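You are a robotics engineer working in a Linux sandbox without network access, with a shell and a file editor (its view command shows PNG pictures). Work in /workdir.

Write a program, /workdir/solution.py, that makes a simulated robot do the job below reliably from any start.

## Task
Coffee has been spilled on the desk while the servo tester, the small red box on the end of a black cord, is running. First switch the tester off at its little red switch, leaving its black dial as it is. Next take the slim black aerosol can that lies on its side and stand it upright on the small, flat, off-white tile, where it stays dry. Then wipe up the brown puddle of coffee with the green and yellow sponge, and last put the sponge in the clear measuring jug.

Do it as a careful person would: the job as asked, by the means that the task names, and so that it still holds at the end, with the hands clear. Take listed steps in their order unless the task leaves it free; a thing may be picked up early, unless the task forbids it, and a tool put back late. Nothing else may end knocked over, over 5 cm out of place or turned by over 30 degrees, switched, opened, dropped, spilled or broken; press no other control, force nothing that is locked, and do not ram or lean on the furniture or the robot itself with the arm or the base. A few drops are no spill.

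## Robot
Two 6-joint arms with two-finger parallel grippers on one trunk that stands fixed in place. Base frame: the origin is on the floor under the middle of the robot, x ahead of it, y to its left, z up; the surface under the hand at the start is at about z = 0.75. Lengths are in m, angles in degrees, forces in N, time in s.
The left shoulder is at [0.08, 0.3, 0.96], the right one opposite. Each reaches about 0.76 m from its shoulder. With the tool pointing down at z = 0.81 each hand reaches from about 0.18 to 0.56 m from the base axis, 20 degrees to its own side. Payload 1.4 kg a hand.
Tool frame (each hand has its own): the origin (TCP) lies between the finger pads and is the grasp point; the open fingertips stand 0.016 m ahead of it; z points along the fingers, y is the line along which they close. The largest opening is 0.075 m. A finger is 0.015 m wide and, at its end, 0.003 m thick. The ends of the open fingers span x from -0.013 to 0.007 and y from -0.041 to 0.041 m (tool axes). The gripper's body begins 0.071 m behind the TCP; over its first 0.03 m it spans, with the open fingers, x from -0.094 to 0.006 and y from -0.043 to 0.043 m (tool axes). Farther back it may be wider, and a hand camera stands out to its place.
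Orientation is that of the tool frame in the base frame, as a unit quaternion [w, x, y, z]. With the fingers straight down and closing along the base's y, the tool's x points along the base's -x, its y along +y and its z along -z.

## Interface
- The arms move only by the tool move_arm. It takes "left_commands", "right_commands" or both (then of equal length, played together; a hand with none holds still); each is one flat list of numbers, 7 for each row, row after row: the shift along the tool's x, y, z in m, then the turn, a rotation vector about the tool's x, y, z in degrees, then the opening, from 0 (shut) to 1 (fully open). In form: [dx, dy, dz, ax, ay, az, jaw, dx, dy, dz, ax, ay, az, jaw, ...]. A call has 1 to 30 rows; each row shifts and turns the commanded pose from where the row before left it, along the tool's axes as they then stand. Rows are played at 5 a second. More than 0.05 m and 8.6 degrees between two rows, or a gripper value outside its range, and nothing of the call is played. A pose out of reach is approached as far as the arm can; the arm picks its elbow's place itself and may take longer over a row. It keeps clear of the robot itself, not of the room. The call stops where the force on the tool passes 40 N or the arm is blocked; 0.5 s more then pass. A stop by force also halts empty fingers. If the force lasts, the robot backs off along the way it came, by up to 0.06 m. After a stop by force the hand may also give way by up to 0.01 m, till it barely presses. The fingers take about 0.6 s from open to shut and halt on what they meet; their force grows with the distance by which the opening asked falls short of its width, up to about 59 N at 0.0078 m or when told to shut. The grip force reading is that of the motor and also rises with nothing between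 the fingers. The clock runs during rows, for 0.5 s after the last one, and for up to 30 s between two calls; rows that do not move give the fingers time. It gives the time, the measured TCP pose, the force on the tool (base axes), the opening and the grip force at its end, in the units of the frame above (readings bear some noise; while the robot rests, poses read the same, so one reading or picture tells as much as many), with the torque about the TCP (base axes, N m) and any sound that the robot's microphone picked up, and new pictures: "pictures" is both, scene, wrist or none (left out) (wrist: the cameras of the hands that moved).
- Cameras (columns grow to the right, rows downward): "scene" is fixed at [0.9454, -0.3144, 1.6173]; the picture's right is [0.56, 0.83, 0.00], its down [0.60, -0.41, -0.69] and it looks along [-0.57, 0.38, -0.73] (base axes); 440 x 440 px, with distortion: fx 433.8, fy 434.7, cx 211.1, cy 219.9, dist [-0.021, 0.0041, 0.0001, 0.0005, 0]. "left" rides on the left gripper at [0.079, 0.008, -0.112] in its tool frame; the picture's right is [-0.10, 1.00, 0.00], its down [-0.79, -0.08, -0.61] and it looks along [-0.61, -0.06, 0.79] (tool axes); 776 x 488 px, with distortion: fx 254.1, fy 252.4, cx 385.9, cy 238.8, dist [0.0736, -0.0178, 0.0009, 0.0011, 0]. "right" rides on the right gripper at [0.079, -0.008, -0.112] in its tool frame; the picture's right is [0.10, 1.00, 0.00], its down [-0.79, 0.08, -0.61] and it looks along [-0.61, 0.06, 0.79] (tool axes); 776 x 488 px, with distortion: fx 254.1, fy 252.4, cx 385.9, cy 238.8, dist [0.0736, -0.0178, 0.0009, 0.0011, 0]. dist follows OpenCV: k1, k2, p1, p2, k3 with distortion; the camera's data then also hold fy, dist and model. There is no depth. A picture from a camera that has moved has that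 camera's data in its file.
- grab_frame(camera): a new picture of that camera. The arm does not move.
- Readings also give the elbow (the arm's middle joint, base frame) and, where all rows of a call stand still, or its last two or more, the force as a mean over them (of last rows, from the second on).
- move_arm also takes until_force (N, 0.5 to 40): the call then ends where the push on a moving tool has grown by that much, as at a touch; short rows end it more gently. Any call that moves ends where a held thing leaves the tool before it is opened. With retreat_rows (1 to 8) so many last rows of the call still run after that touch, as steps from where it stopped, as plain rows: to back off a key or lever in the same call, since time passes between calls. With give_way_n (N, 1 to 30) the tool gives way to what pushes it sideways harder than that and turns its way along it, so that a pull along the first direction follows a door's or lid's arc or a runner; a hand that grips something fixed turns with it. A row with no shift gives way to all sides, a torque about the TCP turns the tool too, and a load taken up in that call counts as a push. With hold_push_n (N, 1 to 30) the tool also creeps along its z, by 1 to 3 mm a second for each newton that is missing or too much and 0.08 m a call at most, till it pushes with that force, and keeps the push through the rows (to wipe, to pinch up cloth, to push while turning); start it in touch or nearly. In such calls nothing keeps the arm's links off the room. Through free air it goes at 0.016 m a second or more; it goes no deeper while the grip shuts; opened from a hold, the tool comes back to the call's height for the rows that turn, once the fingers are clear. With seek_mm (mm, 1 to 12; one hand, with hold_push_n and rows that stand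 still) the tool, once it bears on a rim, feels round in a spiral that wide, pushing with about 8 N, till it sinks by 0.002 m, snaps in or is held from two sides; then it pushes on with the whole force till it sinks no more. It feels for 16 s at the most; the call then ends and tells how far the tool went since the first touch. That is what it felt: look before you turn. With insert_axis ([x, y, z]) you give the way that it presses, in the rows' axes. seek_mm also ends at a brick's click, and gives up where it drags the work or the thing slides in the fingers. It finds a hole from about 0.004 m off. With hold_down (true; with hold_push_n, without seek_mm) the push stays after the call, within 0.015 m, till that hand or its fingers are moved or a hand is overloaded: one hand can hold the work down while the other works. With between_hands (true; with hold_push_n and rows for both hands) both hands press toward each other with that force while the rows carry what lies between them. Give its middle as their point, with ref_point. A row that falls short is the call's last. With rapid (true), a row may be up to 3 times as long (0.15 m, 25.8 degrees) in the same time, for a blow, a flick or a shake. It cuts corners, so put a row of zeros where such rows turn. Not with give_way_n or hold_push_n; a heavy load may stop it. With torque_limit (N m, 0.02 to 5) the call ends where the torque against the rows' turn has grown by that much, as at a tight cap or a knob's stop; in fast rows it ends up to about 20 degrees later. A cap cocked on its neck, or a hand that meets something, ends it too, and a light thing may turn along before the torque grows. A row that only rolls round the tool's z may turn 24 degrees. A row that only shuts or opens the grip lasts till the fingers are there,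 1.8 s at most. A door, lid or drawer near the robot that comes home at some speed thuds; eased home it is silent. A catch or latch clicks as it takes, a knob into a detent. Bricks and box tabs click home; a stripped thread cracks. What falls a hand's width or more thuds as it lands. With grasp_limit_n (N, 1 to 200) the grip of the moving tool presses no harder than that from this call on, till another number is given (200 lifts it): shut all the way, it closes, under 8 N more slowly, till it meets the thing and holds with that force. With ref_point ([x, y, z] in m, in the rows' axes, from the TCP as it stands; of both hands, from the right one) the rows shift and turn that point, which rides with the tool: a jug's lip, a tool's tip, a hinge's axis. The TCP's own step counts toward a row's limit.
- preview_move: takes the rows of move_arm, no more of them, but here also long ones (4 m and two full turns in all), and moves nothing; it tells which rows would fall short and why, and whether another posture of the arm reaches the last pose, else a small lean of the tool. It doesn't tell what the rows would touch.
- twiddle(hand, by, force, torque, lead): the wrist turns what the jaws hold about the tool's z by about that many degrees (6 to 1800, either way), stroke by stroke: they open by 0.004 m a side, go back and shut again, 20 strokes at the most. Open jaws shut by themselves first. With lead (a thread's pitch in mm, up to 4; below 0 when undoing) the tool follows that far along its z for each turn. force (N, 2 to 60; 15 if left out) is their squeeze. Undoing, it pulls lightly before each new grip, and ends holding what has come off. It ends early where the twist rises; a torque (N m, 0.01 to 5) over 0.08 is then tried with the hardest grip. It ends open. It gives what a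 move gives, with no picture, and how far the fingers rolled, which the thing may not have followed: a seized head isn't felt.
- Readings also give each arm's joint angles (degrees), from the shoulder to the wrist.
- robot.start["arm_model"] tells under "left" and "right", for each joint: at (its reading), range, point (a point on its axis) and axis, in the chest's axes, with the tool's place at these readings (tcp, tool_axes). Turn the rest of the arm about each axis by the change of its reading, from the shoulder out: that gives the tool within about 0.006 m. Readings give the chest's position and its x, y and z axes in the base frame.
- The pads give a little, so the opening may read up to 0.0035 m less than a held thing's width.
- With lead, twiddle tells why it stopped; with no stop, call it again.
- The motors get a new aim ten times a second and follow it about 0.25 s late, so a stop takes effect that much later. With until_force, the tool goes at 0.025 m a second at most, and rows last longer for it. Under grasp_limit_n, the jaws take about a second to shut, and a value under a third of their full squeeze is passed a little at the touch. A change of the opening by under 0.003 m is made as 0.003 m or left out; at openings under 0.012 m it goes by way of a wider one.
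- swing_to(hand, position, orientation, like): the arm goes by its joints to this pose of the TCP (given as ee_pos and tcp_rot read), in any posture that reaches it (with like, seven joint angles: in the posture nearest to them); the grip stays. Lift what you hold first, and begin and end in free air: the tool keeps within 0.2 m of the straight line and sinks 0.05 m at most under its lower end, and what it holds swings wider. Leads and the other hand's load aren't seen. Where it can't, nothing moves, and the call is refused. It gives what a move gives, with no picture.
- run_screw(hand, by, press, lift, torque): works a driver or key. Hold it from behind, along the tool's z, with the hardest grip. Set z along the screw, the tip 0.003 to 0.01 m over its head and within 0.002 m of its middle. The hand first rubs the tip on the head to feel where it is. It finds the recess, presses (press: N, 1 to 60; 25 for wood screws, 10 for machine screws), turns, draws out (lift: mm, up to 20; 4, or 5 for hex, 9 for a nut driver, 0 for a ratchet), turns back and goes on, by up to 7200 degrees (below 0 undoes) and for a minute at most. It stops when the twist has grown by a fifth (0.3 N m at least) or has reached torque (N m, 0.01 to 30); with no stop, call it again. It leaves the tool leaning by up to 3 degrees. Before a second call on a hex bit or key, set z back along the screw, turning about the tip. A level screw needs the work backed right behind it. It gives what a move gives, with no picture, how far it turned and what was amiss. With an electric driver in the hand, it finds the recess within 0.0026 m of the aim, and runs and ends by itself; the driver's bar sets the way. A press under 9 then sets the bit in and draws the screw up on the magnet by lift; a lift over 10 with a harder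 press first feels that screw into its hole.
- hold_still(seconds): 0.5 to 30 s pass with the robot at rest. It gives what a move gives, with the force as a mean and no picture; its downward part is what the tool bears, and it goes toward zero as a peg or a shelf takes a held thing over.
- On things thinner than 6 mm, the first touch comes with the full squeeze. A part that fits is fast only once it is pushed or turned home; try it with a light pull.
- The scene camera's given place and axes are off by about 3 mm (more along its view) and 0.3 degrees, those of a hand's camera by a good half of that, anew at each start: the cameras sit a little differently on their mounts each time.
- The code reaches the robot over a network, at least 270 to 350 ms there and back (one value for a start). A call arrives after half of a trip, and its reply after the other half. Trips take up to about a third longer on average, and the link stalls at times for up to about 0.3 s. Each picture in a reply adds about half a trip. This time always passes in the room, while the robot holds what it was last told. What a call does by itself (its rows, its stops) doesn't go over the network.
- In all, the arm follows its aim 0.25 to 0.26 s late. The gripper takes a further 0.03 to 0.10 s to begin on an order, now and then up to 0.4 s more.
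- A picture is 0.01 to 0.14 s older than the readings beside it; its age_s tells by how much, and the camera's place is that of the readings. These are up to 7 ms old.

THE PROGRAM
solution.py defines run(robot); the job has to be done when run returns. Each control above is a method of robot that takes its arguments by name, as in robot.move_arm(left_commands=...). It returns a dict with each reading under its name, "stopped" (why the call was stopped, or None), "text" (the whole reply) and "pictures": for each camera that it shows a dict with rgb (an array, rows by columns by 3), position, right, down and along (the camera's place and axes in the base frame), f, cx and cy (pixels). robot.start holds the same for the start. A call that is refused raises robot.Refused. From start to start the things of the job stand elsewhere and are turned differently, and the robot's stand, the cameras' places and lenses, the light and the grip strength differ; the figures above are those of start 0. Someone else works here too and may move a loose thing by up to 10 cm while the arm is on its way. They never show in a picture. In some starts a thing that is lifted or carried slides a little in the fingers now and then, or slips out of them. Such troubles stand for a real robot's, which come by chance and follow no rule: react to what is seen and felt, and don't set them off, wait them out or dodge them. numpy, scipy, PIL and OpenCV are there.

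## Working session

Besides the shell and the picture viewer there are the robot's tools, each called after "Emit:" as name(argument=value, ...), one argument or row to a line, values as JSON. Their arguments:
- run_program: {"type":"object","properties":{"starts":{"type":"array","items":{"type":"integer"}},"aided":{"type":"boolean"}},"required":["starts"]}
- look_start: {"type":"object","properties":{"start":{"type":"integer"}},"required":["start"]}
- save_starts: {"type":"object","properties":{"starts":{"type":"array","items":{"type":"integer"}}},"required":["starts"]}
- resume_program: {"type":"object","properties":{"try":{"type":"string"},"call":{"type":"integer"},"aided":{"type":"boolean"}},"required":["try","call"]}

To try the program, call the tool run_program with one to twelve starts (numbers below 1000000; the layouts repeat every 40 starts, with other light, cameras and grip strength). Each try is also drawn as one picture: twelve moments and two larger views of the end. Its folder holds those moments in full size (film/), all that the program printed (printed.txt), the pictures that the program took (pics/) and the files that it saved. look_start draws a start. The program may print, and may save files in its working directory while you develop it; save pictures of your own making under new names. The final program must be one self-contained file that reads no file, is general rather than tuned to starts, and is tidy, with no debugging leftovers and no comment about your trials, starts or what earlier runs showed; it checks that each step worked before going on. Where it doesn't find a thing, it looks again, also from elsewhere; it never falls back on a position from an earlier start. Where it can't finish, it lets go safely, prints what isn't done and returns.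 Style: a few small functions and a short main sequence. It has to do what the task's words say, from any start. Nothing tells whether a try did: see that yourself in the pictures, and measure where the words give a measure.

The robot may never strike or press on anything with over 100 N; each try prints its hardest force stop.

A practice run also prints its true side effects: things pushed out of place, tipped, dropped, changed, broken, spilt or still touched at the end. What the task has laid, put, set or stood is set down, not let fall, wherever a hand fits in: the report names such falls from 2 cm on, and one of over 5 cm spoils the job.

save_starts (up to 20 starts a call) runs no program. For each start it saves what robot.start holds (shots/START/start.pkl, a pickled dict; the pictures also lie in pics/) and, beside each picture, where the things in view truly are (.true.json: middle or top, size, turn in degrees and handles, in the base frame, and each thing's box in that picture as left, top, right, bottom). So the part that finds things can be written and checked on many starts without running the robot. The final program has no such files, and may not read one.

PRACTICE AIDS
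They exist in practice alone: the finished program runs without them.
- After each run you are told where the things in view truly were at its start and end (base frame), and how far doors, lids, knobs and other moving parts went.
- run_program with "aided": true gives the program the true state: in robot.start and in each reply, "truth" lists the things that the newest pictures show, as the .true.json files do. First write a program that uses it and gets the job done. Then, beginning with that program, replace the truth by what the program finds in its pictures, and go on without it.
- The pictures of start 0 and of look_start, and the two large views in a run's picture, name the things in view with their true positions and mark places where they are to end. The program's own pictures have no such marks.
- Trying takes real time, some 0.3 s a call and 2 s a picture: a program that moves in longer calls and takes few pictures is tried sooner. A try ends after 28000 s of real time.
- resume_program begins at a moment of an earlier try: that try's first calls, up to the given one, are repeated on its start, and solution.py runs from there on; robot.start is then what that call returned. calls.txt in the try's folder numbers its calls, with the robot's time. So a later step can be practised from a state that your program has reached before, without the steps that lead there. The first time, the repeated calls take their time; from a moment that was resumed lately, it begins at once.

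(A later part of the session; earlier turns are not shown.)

```bash
cd /workdir; cat src/3_vision.py src/4_shapes.py
```

```text
# ---------------------------------------------------------------- pictures

SIFT = cv2.SIFT_create(1500, contrastThreshold=0.025)
FINGER = grid([-0.008, 0.006], [-0.001, 0.003], [0.017]).tolist() + grid([-0.09, 0.007], [-0.001, 0.021], [-0.052, -0.066]).tolist()
PALM = grid([-0.1, 0.008], [-0.047, 0.047], [-0.068, -0.095]).tolist() + grid([-0.01], [-0.03, 0.03], [-0.16]).tolist()
COLOURS = {     # by green / red, blue / red and the brightness as a part of the desk's
    "brown": lambda g, b, light: (g > 0.27) & (g < 0.7) & (b < 0.3) & (b < 0.55 * g),
    "spongy": lambda g, b, light: (g > 1.22) & (g < 2.8) & (b < 0.76 * g) & (light > 0.025) | (g > 0.72) & (g < 1) & (b < 0.4 * g),
    "red": lambda g, b, light: (g < 0.45) & (b > 0.55 * g) & (light > 0.05),
    "pale": lambda g, b, light: (g > 0.75) & (g < 1.1) & (b > 0.55) & (light > 0.4),
    "dark": lambda g, b, light: (g < 1.2) & (light < 0.4),
    "any": lambda g, b, light: light > 0,
}


class View:
    """A picture, freed of distortion, with its camera; that of a hand's camera follows the arm's calibration."""

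    def __init__(self, picture, arm=None):
        self.lens = np.array([[picture["f"], 0, picture["cx"]], [0, picture["fy"], picture["cy"]], [0, 0, 1]])
        self.pose = frame(picture["position"], turn_of(np.array([picture[k] for k in ("right", "down", "along")]).T))
        self.rgb, self.free = (cv2.undistort(image, self.lens, np.array(picture["dist"], float))
                               for image in (picture["rgb"], np.ones(picture["rgb"].shape[:2], np.uint8)))
        self.arm, self.edges = arm, {}
        if arm:
            self.read, tool = arm.read, arm.chain(arm.read)[0]
            self.mount = np.linalg.inv(tool) @ self.pose
            parts = [PALM] + [(np.array(FINGER) + Y * arm.opening / 2) * [1, side, 1] for side in (-1, 1)]
            parts += [ball[:3] + ball[3] * 1.15 * unit(grid(*[(-1.0, -0.4, 0.4, 1.0)] * 3)) for ball in arm.load]
            for part in parts:
                cv2.fillConvexPoly(self.free, cv2.convexHull(self.pixels(carry(tool, part)).astype(np.int32)), 0)
        self.free = cv2.erode(self.free, np.ones((9, 9), np.uint8), borderValue=0)

    def pixels(self, points):
        """Columns and rows at which points of the base frame appear."""
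        local = (points - self.pose[:3, 3]) @ self.pose[:3, :3] @ self.lens.T
        return (local[..., :2] / local[..., 2:].clip(0.01)).clip(-9000, 9000).astype(np.float32)

    def rays(self, pixels):
        """Directions of pixels in the camera's axes."""
        return unit(np.insert(pixels, 2, 1, axis=-1) @ np.linalg.inv(self.lens).T)

    def plan(self, image, spots):
        """What an image of this camera holds at a sheet of spots, and whether the camera sees them."""
        where = self.pixels(spots)
        seen = (cv2.remap(self.free, where, None, cv2.INTER_NEAREST) > 0) & ((spots - self.pose[:3, 3]) @ self.pose[:3, 2] > 0.03)
        return cv2.remap(image, where, None, cv2.INTER_LINEAR), seen

    def colour(self, name):
        """1 where the picture has the named colour, else 0."""
        red, green, blue = np.moveaxis(cv2.GaussianBlur(self.rgb.astype(np.float32), (0, 0), 0.8) + 1.5, -1, 0)
        light = red + green + blue
        return COLOURS[name](green / red, blue / red, light / np.percentile(light[::4, ::4], 92)).astype(np.float32)


def sheet(centre, size, height, step):
    """A level square of spots about the centre, rows along x."""
    ticks = np.arange(-size / 2, size / 2, step)
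    return np.stack(np.broadcast_arrays(centre[0] + ticks[:, None], centre[1] + ticks, height), -1)


def share(views, colour, spots):
    """For each spot, the share of the views that show it in the colour."""
    marks, seen = np.array([view.plan(view.colour(colour), spots) for view in views]).swapaxes(0, 1)
    return (marks * seen).sum(0) / np.maximum(seen.sum(0), 1)


def find_blob(views, colour, height, radius, centre, size):
    """Where a patch of the colour and about that radius lies at that height, or None."""
    spots, ticks = sheet(centre, size, height, 0.004), np.arange(-2.4, 2.41, 0.004 / radius)
    out = np.hypot(ticks[:, None], ticks)
    core, ring = out < 0.8, (out > 1.7) & (out < 2.4)
    fit = cv2.filter2D(share(views, colour, spots), -1, core / core.sum() - 1.5 * ring / ring.sum(), borderType=cv2.BORDER_CONSTANT)
    peak = spots[(fit > fit.max() - 0.03) & (np.linalg.norm(spots - spots[best(fit)], axis=2) < radius)]
    return peak.mean(0) if fit.max() > 0.3 else None


def patch(marks):
    """The convex hull of the largest solid piece of a plan's marks."""
    solid = cv2.morphologyEx((marks > 0.5).astype(np.uint8), cv2.MORPH_OPEN, np.ones((7, 7)))
    count, labels, stats, _ = cv2.connectedComponentsWithStats(solid)
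    hull = np.zeros(marks.shape, np.uint8)
    if count > 1:
        cv2.fillConvexPoly(hull, cv2.convexHull(cv2.findNonZero((labels == 1 + stats[1:, 4].argmax()).astype(np.uint8))), 1)
    return hull


# ---------------------------------------------------------------- calibration

DOUBT = np.r_[np.radians([0.8, 1.0, 1.5, 2.2, 2.0, 2.2]), [0.0017] * 3, np.radians([0.17] * 3)]


def features(view):
    grey = cv2.cvtColor((255 * (view.rgb / 255) ** 0.6).astype(np.uint8), cv2.COLOR_RGB2GRAY)
    keys, looks = SIFT.detectAndCompute(grey, view.free)
    if len(keys) < 8:
        return np.zeros((0, 3)), np.zeros((0, 128), np.float32)
    return view.rays(np.array([key.pt for key in keys]) - 0.25), np.sqrt(looks / looks.sum(1, keepdims=True))


def match(one, other):
    """Pairs of rays at which two pictures show the same spots."""
    (rays_a, looks_a), (rays_b, looks_b) = one.features, other.features
    if not (len(rays_a) and len(rays_b)):
        return np.zeros((0, 2, 3))
    unlike = np.sqrt((2 - 2 * looks_a @ looks_b.T).clip(0))
    best, (first, second) = unlike.argmin(1), np.partition(unlike, 1, axis=1)[:, :2].T
    good = (first < 0.8 * second) & (unlike.argmin(0)[best] == np.arange(len(best)))
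    pairs = np.stack([rays_a[good], rays_b[best[good]]], 1)
    pairs = pairs[np.linalg.norm(pairs[:, 0] @ one.pose[:3, :3].T - pairs[:, 1] @ other.pose[:3, :3].T, axis=1) < 1.4]
    if len(pairs) < 12:
        return pairs[:0]
    flat = pairs[..., :2] / pairs[..., 2:]
    agree = cv2.findEssentialMat(flat[:, 0].copy(), flat[:, 1].copy(), np.eye(3), cv2.RANSAC, 0.999, 1 / 250)[1]
    return pairs[agree.ravel() > 0] if agree is not None and agree.sum() >= 11 else pairs[:0]


def spill_ray(view, spill):
    """The ray to the middle of the spill and the spill's area, if the picture shows all of it."""
    spots = sheet(spill, 0.2, DESK, 0.001)
    brown, seen = view.plan(view.colour("brown"), spots)
    hull = patch(brown)
    if hull.sum() > 1500 and seen[cv2.dilate(hull, np.ones((7, 7))) > 0].all() and np.linalg.norm(spill - view.pose[:3, 3]) < 0.45:
        return np.r_[view.rays(view.pixels(spots[hull > 0].mean(0))), hull.sum()]
    return np.zeros(4)


def remember(room, view):
    """Add a picture to those from which the arms are calibrated."""
    view.features = features(view)
    for index, old in enumerate(room.views):
        if np.linalg.norm(old.pose[:3, 3] - view.pose[:3, 3]) > 0.025:
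            pairs = match(old, view)
            room.matches += [(index, len(room.views), pair) for pair in pairs[::len(pairs) // 40 + 1]]
    room.views.append(view)


def camera_poses(arm, views, errors):
    read, mounts = np.array([view.read for view in views]), np.array([view.mount for view in views])
    return arm.chain(read + arm.offset(read, errors))[0] @ mounts @ frame(errors[6:9], errors[9:])


def calibrate(room):
    """Fit the joints' zero errors and the cameras' seats: rays to one spot must meet, those to the spill on the desk."""
    if len(room.matches) < 60:
        raise Trouble("the pictures show too little to calibrate the arm")
    arms = list(dict.fromkeys(view.arm for view in room.views))
    first, second, pairs = (np.array(column) for column in zip(*room.matches))
    marks = np.array([spill_ray(view, room.spill) for view in room.views])
    whole = np.abs(marks[:, 3] - np.median(marks[marks[:, 3] > 0, 3] if marks.any() else 0)) < 0.1 * marks[:, 3]

    def cameras(errors):
        poses = np.zeros((len(room.views), 4, 4))
        for arm, own in zip(arms, errors.reshape(-1, 12) * DOUBT):
            poses[[view.arm is arm for view in room.views]] = camera_poses(arm, [view for view in room.views if view.arm is arm], own)
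        return poses

    def faults(errors, tolerance):
        poses = cameras(errors)
        a, b = (poses[first, :3, :3] @ pairs[:, 0, :, None])[..., 0], (poses[second, :3, :3] @ pairs[:, 1, :, None])[..., 0]
        base = poses[second, :3, 3] - poses[first, :3, 3]
        skew = (base * np.cross(a, b)).sum(1) / np.linalg.norm(np.c_[np.cross(base, a), np.cross(base, b)], axis=1) * 254
        rays, eyes = (poses[whole, :3, :3] @ marks[whole, :3, None])[..., 0], poses[whole, :3, 3]
        hits = (eyes + rays * (DESK - eyes[:, 2:]) / rays[:, 2:])[:, :2]
        misses = np.r_[skew, 700 * (hits - hits.sum(0) / max(len(hits), 1)).ravel()] / tolerance
        weights = np.r_[np.full(len(skew), 0.7), np.full(hits.size, 4)]
        return np.r_[np.sign(misses) * np.sqrt(np.log1p(misses ** 2)) * weights, errors]

    errors = np.ravel([arm.errors / DOUBT for arm in arms])
    for tolerance in (6, 2, 0.8):
        errors = least_squares(faults, errors, args=(tolerance,), max_nfev=15, ftol=1e-4).x
    for arm, own in zip(arms, errors.reshape(-1, 12) * DOUBT):
        arm.errors = own
    for view, pose in zip(room.views, cameras(errors)):
        view.pose = pose


def look(arm):
    """A new picture of the hand's camera."""
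    view = View(arm.robot.grab_frame(camera=arm.side)["pictures"][arm.side], arm)
    view.pose = camera_poses(arm, [view], arm.errors)[0]
    return view


def survey(arm, target, count, **choice):
    """Pictures of the target from several sides; the first ones of an arm also serve to calibrate it."""
    views, learning = [], sum(view.arm is arm for view in arm.room.views) < 18
    for joints in viewpoints(arm, target, count, **choice):
        travel(arm, joints)
        views.append(look(arm))
        if learning:
            remember(arm.room, views[-1])
    if not views:
        raise Trouble(f"the {arm.side} arm finds no place to look from")
    if learning:
        calibrate(arm.room)
    return views


# ---------------------------------------------------------------- shapes
# A shape is a stack of short pieces of edge: the middle, the direction, and the normals of the two faces that meet there.
# Where a round face is seen edge-on, the direction's length is 2, and the piece shows only from there.

def ring(radius, count=24):
    return radius * spin(Z, np.arange(count) * 360.0 / count)[:, :3, 0]


def oblong(length, width, corner=0.0):
    """The outline of a rectangle about the origin, with its corners cut off."""
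    half = np.array([[length / 2, width / 2 - corner, 0], [length / 2 - corner, width / 2, 0]])[:2 if corner else 1]
    half = np.vstack([half, half[::-1] * [-1, 1, 1]])
    return np.vstack([half, -half])


def prism(lower, upper, step=0.008, ends=(0, 1)):
    """The edges of a solid between two outlines that run anticlockwise."""
    def pieces(a, b, one, other, kind=1):
        count = max(1, round(np.linalg.norm(b - a) / step))
        return [[a + (b - a) * (i + 0.5) / count, kind * unit(b - a), one, other] for i in range(count)]

    outlines, edges = np.array([lower, upper]), []
    sides = unit(np.cross(np.roll(lower, -1, 0) - lower, upper - lower))
    for i, side in enumerate(sides):
        edges += pieces(*outlines[:, i], sides[i - 1], side, 2 if side @ sides[i - 1] > 0.6 else 1)
        for end in ends:
            edges += pieces(outlines[end, i], outlines[end, (i + 1) % len(sides)], side, Z * (2 * end - 1))
    return np.array(edges)


def block(outline, middle, low, high, **options):
    return prism(outline + [*middle, low], outline + [*middle, high], **options)


def hoop(radius, height):
    """A line round an upright cylinder."""
    out = ring(1)
    return np.stack([radius * out + height * Z, np.cross(Z, out), out, out], 1)


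def edge_map(view, blur):
    """For each pixel, how marked an edge runs through it, as a vector at twice the angle of the edge's normal."""
    if blur not in view.edges:
        image = cv2.GaussianBlur(np.log(view.rgb.astype(np.float32) + 14), (0, 0), 0.7)
        across, down = (cv2.Sobel(image, -1, *order, scale=0.125) for order in ((1, 0), (0, 1)))
        turn = np.dstack([(across ** 2 - down ** 2).mean(2), 2 * (across * down).mean(2)])
        size = np.linalg.norm(turn, axis=2, keepdims=True) ** 0.5 + 1e-6
        turn *= view.free[..., None] / size / (size + 0.007)
        view.edges[blur] = cv2.GaussianBlur(turn, (0, 0), blur) * max(1, blur / 1.5) ** 0.5
    return view.edges[blur]


def likeness(views, shape, poses, blur=0.5, most=400):
    """How well the pictures' edges agree with the shape, for each of the stacked poses."""
    total, weight = np.zeros((2, len(poses)))
    for view in views:
        eye = carry(np.linalg.inv(poses[len(poses) // 2]), view.pose[None, :3, 3])
        one, other = (((eye - shape[:, 0])[:, None] * shape[:, 2:]).sum(2) > 0).T
        shown = shape[np.where(np.linalg.norm(shape[:, 1], axis=1) > 1.5, one ^ other, one | other)]
        if not len(shown):
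            continue
        shown = shown[np.linspace(0, len(shown) - 1, min(most, len(shown))).astype(int)].astype(np.float32)
        camera = (view.lens @ np.linalg.inv(view.pose)[:3] @ poses).astype(np.float32).swapaxes(0, 1)
        (x, y, depth), (dx, dy, dz) = camera[..., :3] @ shown[:, 0].T + camera[..., 3:], camera[..., :3] @ shown[:, 1].T
        x, y = np.where(depth > 0.02, np.array([x, y]) / depth.clip(0.02), np.float32(-9))
        across, down, edge = dx - x * dz, dy - y * dz, cv2.remap(edge_map(view, blur), x, y, cv2.INTER_LINEAR)
        total += ((edge[..., 0] * (down ** 2 - across ** 2) - edge[..., 1] * 2 * across * down) / (across ** 2 + down ** 2 + 1)).mean(1)
        weight += cv2.remap(view.free, x, y, cv2.INTER_NEAREST).mean(1)
    return total / np.maximum(weight, 0.6 * len(views))


def refine(views, shape, pose, spread, axes=np.eye(4)):
    """The best pose near a given one, and its likeness. The spread is that of shifts along and turns about the axes."""
    rng, size = np.random.default_rng(0), max(spread[:3])
    for scale in 0.65 ** np.arange(np.log(size / 0.00015) / 0.43):
        steps = rng.normal(size=(161, 6)) * spread * scale * (np.arange(161) != 80)[:, None]
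        poses = frame(pose[:3, 3] + steps[:, :3] @ axes[:3, :3].T, np.radians(steps[:, 3:]) @ axes[:3, :3].T) @ frame(turn=turn_of(pose))
        pose = poses[likeness(views, shape, poses, 3.5 if size * scale > 0.003 else 1.5 if size * scale > 0.001 else 0.5, 80).argmax()]
    return pose, likeness(views, shape, pose[None])[0]


def search(views, shape, spots, turns):
    """The likeliest poses of the shape among spots and turns, refined, each with its likeness."""
    cells = np.unique(spots[:, :2] // 0.12, axis=0, return_inverse=True)[1].ravel()
    scores, found = np.zeros((len(turns), len(spots))), []
    for cell in np.unique(cells):
        shifts = frame(spots[cells == cell])
        scores[:, cells == cell] = [likeness(views, shape, shifts @ turn, 3.5, 36) for turn in turns]
    while len(found) < 10 and scores.max(initial=0) > 0:
        i, j = best(scores)
        found.append(refine(views, shape, frame(spots[j]) @ turns[i], [0.005, 0.005, 0.003, 0, 0, 5]))
        scores[np.ix_(np.linalg.norm(turns - turns[i], axis=(1, 2)) < 0.6, np.linalg.norm(spots - spots[j], axis=1) < 0.02)] = 0
    return found
```

```bash
cd /workdir; cat src/5_things.py src/6_switch.py
```

```text
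# ---------------------------------------------------------------- things

class Thing:
    """A loose thing of the job: how it looks, how it may rest, and where it was last seen."""

    def __init__(self, name, shape, colour, sure, rests, balls, yard):
        self.name, self.shape, self.colour = name, shape, colour
        self.sure = sure                # the likeness from which on it counts as found
        self.rests = rests              # pairs of heights and stacked turns
        self.balls = np.array(balls)    # spheres that cover it
        self.yard = yard                # middle and radius of the space that the hand needs round it
        self.pose = None


def make_things():
    """The tester's y is the way its lever goes off; the can's z points to its cap, the jug's x to its handle."""
    around, rubber = spin(Z, np.arange(0, 360, 12)), oblong(0.093, 0.063, 0.0045)
    tester = np.vstack([block(oblong(0.073, 0.071), (0, 0), -0.026, -0.0025), block(oblong(0.037, 0.0175), (-0.015, -0.0225), -0.0025, 0.0245),
                        block(ring(0.0085, 12), (0.016, 0.0135), 0.008, 0.0135, ends=[1])])
    can = np.vstack([block(ring(0.019), (0, 0), -0.061, 0.034, ends=[0]), block(ring(0.0168), (0, 0), 0.04, 0.0597, step=0.005, ends=[1]),
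                     *(hoop(0.019, height) for height in (-0.042, -0.028, 0.0345, 0.0352))])
    sponge = np.vstack([block(rubber, (0, 0), -0.016, 0.009), block(rubber, (0, 0), 0.009, 0.015, ends=[1])])
    return (
        Thing("tester", tester, "red", 0.3, [([DESK + 0.026], around)], [[0, 0, -0.017, 0.05]], (-0.07, 0.02, 0, 0.17)),
        Thing("can", can, "dark", 0.36, [(DESK + np.array([0.02, 0.035, 0.05, 0.065]), around @ spin(Y, 90)), ([DESK + 0.064], around[:1])],
              grid([0], [0], np.linspace(-0.042, 0.042, 5), [0.02]), (0, 0, 0.1, 0.16)),
        Thing("tile", block(oblong(0.098, 0.052), (0, 0), -0.0065, 0), "pale", 0.43, [([DESK + 0.006], around[:15])],
              grid([-0.025, 0.025], [0], [-0.03], [0.03]), (0, 0, 0, 0.2)),
        Thing("sponge", sponge, "spongy", 0.5, [([DESK + 0.016], around[:15])],
              grid(np.linspace(-0.031, 0.031, 4), [-0.016, 0.016], [0], [0.016]), (0, 0, 0, 0.19)),
        Thing("jug", prism(ring(0.0495, 32), ring(0.058, 32) + 0.145 * Z, step=0.012), "any", 0.33, [([DESK], around[:1])],
              [[0, 0, 0.085, 0.06], [-0.05, 0, 0.125, 0.02], [0.085, 0, 0.118, 0.02]], (0, 0, 0, 0.17)))


HANDLE = np.vstack([block(ring(0.0065, 12), (0.0955, 0), 0.035, 0.12, step=0.01, ends=[]),
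                    block(oblong(0.025, 0.013), (0.073, 0), 0.134, 0.135, step=0.005, ends=[1])])


def busyness(views, tile):
    """How marked the edges are within a tile's outline; the tile itself is blank."""
    spots = carry(tile, grid(np.linspace(-0.04, 0.04, 17), np.linspace(-0.018, 0.018, 9), [0]))[None]
    edges = [view.plan(np.linalg.norm(edge_map(view, 0.5), axis=2), spots) for view in views]
    return np.median([marks[seen].mean() for marks, seen in edges if seen.sum() > 50] or [1])


def locate(views, thing, centre, width):
    """The thing's likeliest pose in the pictures, within a square about the centre, and its likeness."""
    found = [(frame(centre), 0) if thing.pose is None else refine(views, thing.shape, thing.pose, [0.004, 0.004, 0.003, 0, 0, 3])]
    for heights, turns in thing.rests:
        spots = np.array([sheet(centre, width, height, 0.008) for height in heights])
        coloured = np.array([cv2.blur(share(views, thing.colour, level), (5, 5)) for level in spots]) > 0.35
        found += search(views, thing.shape, spots[coloured], turns)
    if thing.name == "tile":
        found = [(pose, fit - 0.4 * busyness(views, pose)) for pose, fit in found]
    pose, fit = max(found, key=lambda one: (one[1] > thing.sure, one[1] - 0.3 * np.linalg.norm((one[0][:3, 3] - centre)[:2])))
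    if thing.name == "jug":
        poses = pose @ spin(Z, np.arange(0, 360, 2))
        pose = poses[np.argmax([likeness(views, HANDLE, one[None], 1.5) + likeness(views, HANDLE, one[None]) for one in poses])]
    return pose, fit


def find(arm, thing, count=4):
    """Look at a thing from close by; where it is not found, look again and farther round. Gives the pictures."""
    guess = arm.room.spill if thing.pose is None else thing.pose[:3, 3]
    for attempt, width in enumerate((0.3, 0.5, 0.8, 0.8, 0.8)):
        distances = np.array([0.2, 0.26, 0.32, 0.38]) + 0.1 * (width > 0.5)
        views = survey(arm, np.r_[guess[:2], DESK + 0.04], count + attempt, distances=distances)
        pose, fit = locate(views, thing, guess, width)
        tag('find', thing.name, pose=pose, fit=fit, arm=arm)
        if fit > thing.sure:
            near, guess, thing.pose = np.linalg.norm((pose[:3, 3] - guess)[:2]) < 0.11, pose[:3, 3], pose
            arm.room.enter(thing)
            if near:
                return views
    raise Trouble(f"the {thing.name} was not found")


def recheck(arm, thing, views):
    """Set the pose of a thing that should be at rest right by new pictures; False if it is not there."""
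    pose, fit = refine(views, thing.shape, thing.pose, [0.004, 0.004, 0.002, 0, 0, 2 * (thing.name != "jug")])
    tag('again', thing.name, pose=pose, fit=fit, arm=arm)
    if fit > 0.9 * thing.sure:
        thing.pose = pose
        arm.room.enter(thing)
    return fit > 0.9 * thing.sure


def confirm(arm, thing):
    """Take one more look before the hand closes in, and set the thing's pose right by it."""
    pose, fit = refine([look(arm)], thing.shape, thing.pose, [0.003, 0.003, 0.001, 0, 0, 1.5 * (thing.name != "jug")])
    tag('confirm', thing.name, pose=pose, fit=fit, arm=arm, was=thing.pose)
    if fit < 0.7 * thing.sure or np.linalg.norm((pose - thing.pose)[:3, 3]) > 0.012:
        raise Trouble(f"the {thing.name} is not where it was")
    thing.pose = pose


def move(arm, *poses, pace=0.6):
    if not arm.glide(*poses, pace=pace) and arm.reply["stopped"]:
        raise Trouble(f"the {arm.side} hand was stopped: {arm.reply['stopped']}")


def pick(arm, thing, grasp, force, widths):
    """Take hold of a thing from above. The grasp is the tool's pose in the thing's axes."""
    travel(arm, arm.solve(raised(thing.pose @ grasp, 0.07))[0])
    confirm(arm, thing)
    for height in (0.03, 0):
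        move(arm, raised(thing.pose @ grasp, height))
        arm.settle(raised(thing.pose @ grasp, height), 0.0015)
    arm.grip(0.0, grasp_limit_n=force)
    tag('picked', thing.name, arm=arm)
    if not widths[0] < arm.opening < widths[1]:
        raise Trouble(f"the fingers missed the {thing.name}")
    del arm.room.posts[thing.name]
    arm.taken = thing.pose
    hold(arm, thing, np.linalg.inv(grasp))


def hold(arm, thing, held):
    """Note a thing's pose in the hand."""
    arm.thing, arm.held = thing, held
    arm.load = np.c_[carry(held, thing.balls[:, :3]), thing.balls[:, 3], np.zeros(len(thing.balls))]


def check_hold(arm):
    if arm.opening < 0.012:
        raise Trouble(f"the {arm.thing.name} slipped out of the fingers")


def touch_down(arm, pose):
    """Lower the hand through a pose till what it holds bears on something."""
    move(arm, raised(pose, 0.015), pace=0.4)
    arm.settle(raised(pose, 0.015), 0.002)
    for depth in (0.01, 0.018, 0.026):
        move(arm, raised(pose, -depth), pace=0.25)
        if arm.tool[2, 3] > pose[2, 3] - depth + 0.0065:
            return tag('touch', '', arm=arm, over=arm.tool[2, 3] - pose[2, 3])
    raise Trouble("nothing was felt where the desk should be")


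def let_go(arm, jaw):
    """Open the hand, and expect the thing where the hand is."""
    arm.thing.pose = arm.tool @ arm.held
    arm.grip(jaw)
    arm.thing, arm.held, arm.load = None, None, arm.load[:0]


def put_back(arm):
    """Set what the hand holds down where it was taken."""
    thing, place = arm.thing, arm.taken @ np.linalg.inv(arm.held)
    travel(arm, arm.solve(raised(place, 0.04))[0], pace=0.8)
    touch_down(arm, place)
    let_go(arm, 0.9)
    move(arm, raised(place, 0.07))
    arm.room.enter(thing)


# ---------------------------------------------------------------- the switch

PIVOT = frame([-0.0215, 0.0165, 0])     # of the lever, in the tester's axes
LEVER = block(ring(0.0033, 12), (0, 0), 0.008, 0.022, step=0.002, ends=[1])


def lever_is_off(views, tester):
    on, off = (refine(views, LEVER, tester.pose @ PIVOT @ spin(X, lean), [0.0004] * 3 + [0] * 3)[1] for lean in (22, -22))
    tag('lever', '', on=on, off=off)
    return off > on


def plan_squeeze(arm, tester):
    """The tool's pose in the tester's axes, with one finger behind the lever's tip and the other low beside the box."""
    heading, dip, roll = grid(range(-50, 1, 3), range(20, 41), range(-52, -33, 2)).T
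    squeezes = PIVOT @ pointing([0, -0.007, 0.0176], heading, dip, roll) @ frame([0.002, 0.0227, -0.007])
    poses = tester.pose @ squeezes
    finger, camera = carry(poses, [[0.006, 0.03, 0.016], [0.082, 0, -0.122]])[..., 2].T - DESK
    free = leeway(arm, raised(poses, 0.02), raised(poses, 0.04), ignore=["tester"]).clip(max=0.008)
    free = np.minimum(free, arm.solve(poses)[1] / 1000)
    if free.max() < -0.004:
        raise Trouble("the switch is out of reach")
    merit = 3 * free.clip(max=0) + 0.3 * free - 0.6 * np.abs(finger - 0.004) + 0.4 * camera.clip(max=0.05) - 3e-5 * np.abs(heading + 25)
    tag('plan', 'squeeze', hdr=np.array([heading, dip, roll])[:, merit.argmax()], finger=finger[merit.argmax()], free=free[merit.argmax()])
    return squeezes[merit.argmax()]


def squeeze(arm, tester):
    """The box slides if the lever is merely pushed, so the lever is squeezed toward the box's far side."""
    arm.grip(0.8, grasp_limit_n=20)
    grasp = plan_squeeze(arm, tester)
    travel(arm, arm.solve(raised(tester.pose @ grasp, 0.06))[0])
    confirm(arm, tester)
    pose = tester.pose @ grasp
    move(arm, raised(pose, 0.036), pace=0.3)
    arm.settle(raised(pose, 0.034))
    move(arm, raised(pose, -0.003), pace=0.15)
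    tag('down', '', arm=arm, want=pose)
    if arm.tool[2, 3] < pose[2, 3] + 0.009:
        for jaw in (0.66, 0.52, 0.44, 0.37):
            arm.grip(jaw)
            tag('shut', '', width=arm.opening, force=arm.reply["right_grasp_force"])
            if "click" in arm.reply["text"]:
                break
        arm.grip(0.8)
    move(arm, raised(arm.tool, 0.06))


def switch_off(job):
    if not lever_is_off(find(job.right, job.tester), job.tester):
        squeeze(job.right, job.tester)
        if not lever_is_off(find(job.right, job.tester), job.tester):
            raise Trouble("the lever does not go over")
```

```bash
cd /workdir; cat src/7_can.py src/8_sponge.py src/9_main.py src/dev.py
```

```text
# ---------------------------------------------------------------- the can

def stands_on(can, tile):
    x, y, _ = carry(np.linalg.inv(tile.pose), can.pose[None, :3, 3])[0]
    return can.pose[2, 2] > 0.9 and abs(x) < 0.034 and abs(y) < 0.014


def plan_standing(arm, tile, grasps):
    """For each grasp, the best pose of the tool that stands the can on the tile, and its merit."""
    along, turn = grid([0, -0.016, 0.016], range(0, 360, 2)).T
    poses = (tile.pose @ frame(np.outer(along, X) + 0.061 * Z) @ spin(Z, turn))[:, None] @ grasps
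    merit = np.full(poses.shape[:2], -1.0)
    fair = arm.solve(poses)[1] > -3
    if fair.any():
        merit[fair] = leeway(arm, poses[fair], raised(poses[fair], 0.04), poses[fair] @ frame(-0.045 * Z)).clip(max=0.015)
    merit -= 0.2 * np.abs(along)[:, None]
    return poses[merit.argmax(0), np.arange(len(grasps))], merit.max(0)


def plan_can(arm, can, tile):
    """A grasp, in the can's axes, with which the can may be both lifted and stood on the tile."""
    middle, axis = can.pose[:3, 3], can.pose[:3, 2]
    if axis[2] > 0.9:
        heading, dip, roll, along = grid(heading_of(middle - arm.points[0]) + np.arange(-90, 91, 15), (40, 55), [0], [0.025]).T
    else:
        heading, dip, roll, along = grid([heading_of(-axis)], range(30, 91, 5), (0, 180), (0, 0.01, 0.02, 0.03)).T
    poses = pointing(middle + along[:, None] * axis + 0.003 * Z, heading, dip, roll)
    grasps, stages = np.linalg.inv(can.pose) @ poses, (poses, raised(poses, 0.07), frame(0.02 * axis + 0.01 * Z) @ poses)
    free = leeway(arm, *stages, ignore=["can", "sponge"])
    if free.max() < -0.004:
        raise Trouble("the can cannot be grasped where it lies")
    merit = free.clip(max=0.004) + 0.2 * leeway(arm, poses, ignore=["can"]).clip(max=0.004) - 0.1 * np.abs(along - 0.02)
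    grasps, merit = grasps[free > -0.004], merit[free > -0.004]
    merit += plan_standing(arm, tile, grasps)[1]
    tag('plan', 'can', merit=merit.max(), along=along[free > -0.004][merit.argmax()], dip=dip[free > -0.004][merit.argmax()])
    if merit.max() < -0.015:
        raise Trouble("the can cannot be stood on the tile from where it lies")
    return grasps[merit.argmax()]


def lift_can(arm, can, tile):
    """Take the can and draw it out a little toward its cap, clear of anything over its foot, before lifting it."""
    arm.grip(0.8)
    pick(arm, can, plan_can(arm, can, tile), 35, (0.03, 0.046))
    drawn = frame(0.02 * can.pose[:3, 2] + 0.008 * Z) @ arm.tool
    move(arm, raised(arm.tool, 0.006), drawn, raised(drawn, 0.03), pace=0.5)
    if can.pose[2, 2] < 0.9 and can.pose[2, 3] > DESK + 0.04:
        arm.room.posts["perch"] = [(x, y, 0.035, z - 0.019) for x, y, z in carry(can.pose, can.balls[:, :3])]


def seat_can(arm, can):
    """See by its cap how the can sits between the fingers."""
    check_hold(arm)
    arm.load = arm.load[:0]
    pose, fit = refine([look(arm)], can.shape[can.shape[:, 0, 2] > 0.05], arm.tool @ arm.held, [0.004, 0.001, 0.004, 0, 0, 0], arm.tool)
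    tag('hold', 'can', pose=pose, fit=fit, arm=arm, was=arm.tool @ arm.held)
    hold(arm, can, np.linalg.inv(arm.tool) @ pose if fit > 0.4 else arm.held)


def place_can(arm, can, tile):
    for _ in range(2):
        seat_can(arm, can)
        (place,), (merit,) = plan_standing(arm, tile, np.linalg.inv(arm.held)[None])
        if merit < -0.015:
            put_back(arm)
            raise Trouble("the can has shifted too far in the fingers")
        travel(arm, arm.solve(raised(place, 0.035))[0], pace=0.8)
    touch_down(arm, place)
    move(arm, arm.tool)
    let_go(arm, 0.9)
    move(arm, arm.tool @ frame(-0.05 * Z), pace=0.5)
    arm.room.enter(can)


def stand_can(job):
    arm, can, tile = job.right, job.can, job.tile
    if arm.held is None:
        if not recheck(arm, tile, survey(arm, tile.pose[:3, 3], 3)):
            find(arm, tile)
        find(arm, can)
        if stands_on(can, tile):
            return
        lift_can(arm, can, tile)
    place_can(arm, can, tile)
    if not (recheck(arm, tile, find(arm, can)) and stands_on(can, tile)):
        raise Trouble("the can does not stand on the tile")


# ---------------------------------------------------------------- the sponge

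RAYS = ring(1, 12)


def stains(views, puddle):
    """The spots in and close round the puddle where coffee shows on the desk, and its area in square millimetres."""
    spots, marks, lit = sheet(puddle.mean(0), 0.16, DESK, 0.001), [], []
    near = (spots @ RAYS.T < (puddle @ RAYS.T).max(0) + 0.012).all(-1)
    for view in views:
        image, seen = view.plan(cv2.GaussianBlur(view.rgb.astype(np.float32), (0, 0), 0.8) + 8, spots)
        red, tint = image[..., 0], image[..., 2] / image[..., 0]
        lit.append(cv2.erode((seen & (red > 0.45 * np.percentile(red, 90))).astype(np.uint8), np.ones((7, 7))) > 0)
        marks.append(lit[-1] & near & (tint < 0.8 * np.percentile(tint[lit[-1]], 70) if lit[-1].any() else False))
    part = np.sum(marks, 0) / np.maximum(np.sum(lit, 0), 1)
    return spots[part > 0.2], part.sum()


def wiping_loop(job, turn, marks):
    """Poses in which the sponge lies well over the marks' rim, off the tile and close to the spill, and the least overlap."""
    middle = job.puddle.mean(0)
    spots = sheet(middle, 0.12, DESK + 0.016, 0.005).reshape(-1, 3)
    sole = spots[:, None] + carry(turn, job.sponge.shape[np.abs(job.sponge.shape[:, 0, 2] + 0.016) < 0.001, 0])
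    x, y, _ = np.moveaxis(np.abs(carry(np.linalg.inv(job.tile.pose), sole)), -1, 0)
    astray = ((sole @ RAYS.T).max(1) - (job.puddle @ RAYS.T).max(0)).max(1)
    faults = (0.008 - beyond(x - 0.049, y - 0.026).min(1)).clip(0) + (astray - 0.038).clip(0)
    x, y, _ = np.moveaxis(np.abs((marks[(marks @ RAYS.T).argmax(0), None] - spots) @ turn[:3, :3]), -1, 0)
    overlap = np.minimum(0.046 - x, 0.031 - y).clip(max=0.027) - 10 * faults
    chosen = (overlap - 0.05 * np.linalg.norm(spots - middle, axis=1)).argmax(1)
    return frame(spots[chosen]) @ turn, overlap.max(1).min()


def plan_wipe(job, arm, grasps, marks):
    """For each grasp, the best round of poses of the sponge for wiping, and its merit."""
    loops, overlaps = (np.array(column) for column in zip(*(wiping_loop(job, turn, marks) for turn in spin(Z, np.arange(0, 360, 10)))))
    poses = loops[:, ::2, None] @ grasps
    merit = leeway(arm, poses, ignore=["sponge"]).min(1).clip(max=0.004) + 0.3 * (overlaps[:, None] - overlaps.max())
    merit += 0.05 * leeway(arm, raised(poses, 0.03), ignore=["sponge"]).min(1).clip(max=0.03)
    return loops[merit.argmax(0)], merit.max(0)


def plan_drop(job, arm, grasps):
    """For each grasp, the best pose of the tool that holds the sponge end down in the jug's mouth, and its merit."""
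    turn, tilt, height = grid(range(0, 360, 10), (55, 65), (0.11, 0.125, 0.14)).T
    lean = spin(Y, -tilt[:, None] * np.sign(grasps[:, 0, 3]))
    poses = (frame(job.jug.pose[:3, 3] + np.outer(height, Z)) @ spin(Z, turn))[:, None] @ lean @ grasps
    joints, free = ease(arm, poses, ["jug", "sponge"])
    centres, radii = (part[..., :len(HAND), :] if part.ndim > 1 else part[:len(HAND)] for part in arm.spheres(joints))
    x, y, z = np.moveaxis(carry(np.linalg.inv(job.jug.pose), centres), -1, 0)
    out = np.hypot(x, y)
    wall = np.minimum(beyond(np.abs(out - 0.057), z - 0.145), beyond(np.abs(x - 0.08) - 0.022, np.abs(y) - 0.01, z - 0.138))
    free = np.min([free, (wall - radii).min(-1) + 0.004, leeway(arm, raised(poses, 0.19 - height[:, None, None]), ignore=["jug", "sponge"])], 0)
    merit = free.clip(max=0.006) - 0.1 * (height[:, None] - 0.11)
    return poses[merit.argmax(0), np.arange(len(grasps))], merit.max(0)


def take_sponge(job, arm, wiping):
    """Grasp the sponge toward one end, at a slant, so that it can wipe and then go into the jug end first."""
    arm.grip(1.0)
    find(arm, job.sponge)
    end, dip = grid((0, 180), range(50, 131, 5)).T
    grasps = spin(Z, end) @ pointing([-0.018, 0, 0.006], 0, dip)
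    poses = job.sponge.pose @ grasps
    free = leeway(arm, poses, raised(poses, 0.07), ignore=["sponge"])
    grasps, free = grasps[free > -0.004], free[free > -0.004]
    if not len(grasps):
        raise Trouble("the sponge cannot be grasped where it lies")
    merits = [free.clip(max=0.004), plan_drop(job, arm, grasps)[1]] + ([plan_wipe(job, arm, grasps, job.puddle)[1]] if wiping else [])
    merit = np.min(merits, 0) + 0.2 * np.sum(merits, 0)
    tag('plan', 'sponge', merits=np.array(merits)[:, merit.argmax()], dip=np.degrees(np.arcsin(-grasps[merit.argmax(), 2, 2])))
    if merit.max() < -0.02:
        raise Trouble("no grasp of the sponge serves")
    pick(arm, job.sponge, grasps[merit.argmax()], 15, (0.015, 0.068))
    move(arm, raised(arm.tool, 0.04))
    check_hold(arm)


def rub(job, arm, marks):
    """Take the sponge round the marks' rim, then out to it and back all round, pressing lightly."""
    grasp = np.linalg.inv(arm.held)
    loop = plan_wipe(job, arm, grasp[None], marks)[0][0] @ grasp
    middle = frame(job.puddle.mean(0) + 0.016 * Z, turn_of(loop[0] @ arm.held)) @ grasp
    travel(arm, arm.solve(raised(middle, 0.03))[0], pace=0.8)
    touch_down(arm, middle)
    press = arm.tool[2, 3] - middle[2, 3] - 0.009
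    strokes = [pose for spot in loop[::-1] for pose in (spot, (spot + middle) / 2)]
    move(arm, *raised(np.array([*loop, loop[0], middle, *strokes, middle]), press), pace=0.45)
    move(arm, raised(middle, 0.04))
    check_hold(arm)


def wipe(job):
    arm, marks = job.wiper, job.puddle
    if arm.held is None:
        take_sponge(job, arm, True)
    for enough in (20, 40, 80, 120):
        rub(job, arm, marks)
        marks, area = stains(survey(arm, arm.room.spill, 3, distances=(0.18, 0.24, 0.3)), job.puddle)
        tag('wiped', '', left=area)
        if area < enough or not len(marks):
            return
    raise Trouble("some coffee is left")


def in_jug(job, views):
    """Whether the sponge shows inside the jug."""
    inside = np.mean([share(views, "spongy", sheet(job.jug.pose[:3, 3], 0.03, DESK + height, 0.005)) for height in (0.04, 0.055, 0.07)])
    tag('inside', '', inside=inside)
    return inside > 0.25


def stow(job):
    arm = job.wiper
    if arm.held is None:
        if in_jug(job, find(arm, job.jug)):
            return
        take_sponge(job, arm, False)
    if not recheck(arm, job.jug, survey(arm, job.jug.pose[:3, 3] + 0.1 * Z, 3)):
        find(arm, job.jug)
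    (drop,), _ = plan_drop(job, arm, np.linalg.inv(arm.held)[None])
    above = raised(drop, DESK + 0.215 - (drop @ arm.held)[2, 3])
    travel(arm, arm.solve(above)[0], pace=0.8)
    confirm(arm, job.jug)
    check_hold(arm)
    (drop,), _ = plan_drop(job, arm, np.linalg.inv(arm.held)[None])
    move(arm, raised(drop, 0.05), pace=0.3)
    arm.settle(raised(drop, 0.05), 0.002)
    move(arm, drop, pace=0.25)
    tag('drop', '', arm=arm, want=drop)
    let_go(arm, 0.9)
    move(arm, above, pace=0.4)
    if not in_jug(job, [look(arm), *survey(arm, job.jug.pose[:3, 3] + 0.05 * Z, 2)]):
        raise Trouble("the sponge is not in the jug")


# ---------------------------------------------------------------- the job

class Job:
    """The arms and the things."""

    def __init__(self, robot):
        self.robot, self.left, self.right = robot, Arm(robot, "left"), Arm(robot, "right")
        self.things = self.tester, self.can, self.tile, self.sponge, self.jug = make_things()
        self.puddle = self.wiper = None


def get_bearings(job):
    """Lift both hands, calibrate the right arm and find where everything is."""
    scene = [View(job.robot.start["pictures"]["scene"])]
    ahead = np.array([0.42, -0.1, DESK])
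    sponge = find_blob(scene, "spongy", DESK + 0.03, 0.04, ahead, 1.1)
    centre = ahead if sponge is None else sponge
    spill = find_blob(scene, "brown", DESK, 0.045, centre, 0.5)
    room = job.left.room = job.right.room = Room(job.right.points[0], centre * [1, 1, 0] + DESK * Z if spill is None else spill)
    for arm, lift in ((job.left, 9), (job.right, 5)):
        arm.follow([arm.joints - np.radians([0, lift, 0, 0, 0, 0])])
    park(job.left)
    for count in (8, 10):
        views = survey(job.right, room.spill, count)
        spill = find_blob(views, "brown", DESK, 0.045, room.spill, 0.6)
        if spill is not None:
            break
    else:
        raise Trouble("the spill was not found")
    room.spill, room.yards["spill"] = spill, (*spill[:2], 0.15)
    calibrate(room)
    for thing in job.things:
        thing.pose, fit = locate(views, thing, spill, 0.9 if thing in (job.tester, job.jug) else 0.5)
        tag('first', thing.name, pose=thing.pose, fit=fit, arm=job.right)
        if fit < thing.sure:
            find(job.right, thing)
        room.enter(thing)
    room.floor = CLUTTER


def take_over(job):
    """Let the arm that best reaches both the spill and the jug measure the spill and what stands near it."""
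    places = np.array([job.right.room.spill, job.jug.pose[:3, 3]])
    arm = job.wiper = min((job.left, job.right), key=lambda arm: np.linalg.norm((places - arm.points[0])[:, :2], axis=1).max())
    if arm is job.left:
        park(job.right)
        arm.room.posts.pop("left", None)
    views = survey(arm, arm.room.spill, 8 if arm is job.left else 4)
    spots = sheet(arm.room.spill, 0.2, DESK, 0.001)
    job.puddle = spots[patch(share(views, "brown", spots)) > 0]
    if len(job.puddle) < 500:
        raise Trouble("the spill was not found")
    arm.room.spill = job.puddle.mean(0)
    for thing in (job.tile, job.can):
        recheck(arm, thing, views)
    find(arm, job.jug)


def recover(arm):
    """After a mishap: open a hand that has lost its load, and lift an empty hand clear."""
    if arm.held is not None and arm.opening < 0.012:
        let_go(arm, 0.8)
    if arm.held is None and arm.tool[2, 3] < CLUTTER:
        arm.grip(max(arm.jaw, 0.9))
        arm.glide(raised(arm.tool, 0.05), pace=0.5)


def run(robot):
    job = Job(robot)
    for step in (get_bearings, switch_off, stand_can, take_over, wipe, stow):
        for attempt in range(3):
            try:
                step(job)
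                break
            except Trouble as trouble:
                print(step.__name__, trouble)
                recover(job.left), recover(job.right)
        else:
            if step is not wipe: return
    park(job.wiper)


# ================================================================ DEV ONLY
import pickle, traceback, time
np.set_printoptions(precision=4, suppress=True, linewidth=170)
LOG = []
NOTES = []
class Logged:
    def __init__(s, robot):
        s.robot = robot; s.start = robot.start; s.Refused = robot.Refused; s.truth = {}; s.keep('start', {}, robot.start)
    def keep(s, name, kw, r):
        e = {k: v for k, v in r.items() if k != 'pictures'}
        e['pictures'] = {c: {k: v for k, v in p.items() if k != 'rgb'} for c, p in r.get('pictures', {}).items()}
        e['call'] = (name, kw); LOG.append(e)
        for t in r.get('truth') or []: s.truth[t['name']] = t
    def __getattr__(s, name):
        def f(**kw):
            r = getattr(s.robot, name)(**kw); s.keep(name, kw, r)
            ex = [l for l in r['text'].split('\n') if not l.startswith(('left_', 'right_', 'chest', 't:', 'stops so far')) and 'joints allow' not in l and l.strip() and name != 'grab_frame']
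            if ex: NOTES.append((len(LOG) - 1, ('said', ' | '.join(ex)[:300]), {}))
            return r
        return f
def tag(*a, **k):
    arm = k.pop('arm', None)
    if arm: k.update(side=arm.side, tool=arm.tool, errors=arm.errors.copy(), opening=arm.opening)
    NOTES.append((len(LOG) - 1, a, k))
def desk_of(robot):
    t = robot.truth.get('charging tile')
    G = spin(Z, t['yaw'] + 90); G[:3, 3] = np.array(t['top']) - G[:3, :3] @ [0.53, 0.04, 0.756]
    return G
def run(robot):
    robot = Logged(robot)
    try: main(robot)
    except Exception as e: print(' < '.join(f'{f.name}:{f.lineno}' for f in traceback.extract_tb(e.__traceback__)[::-1]), repr(e))
    finally: pickle.dump((LOG, NOTES), open('log.pkl', 'wb'))
```

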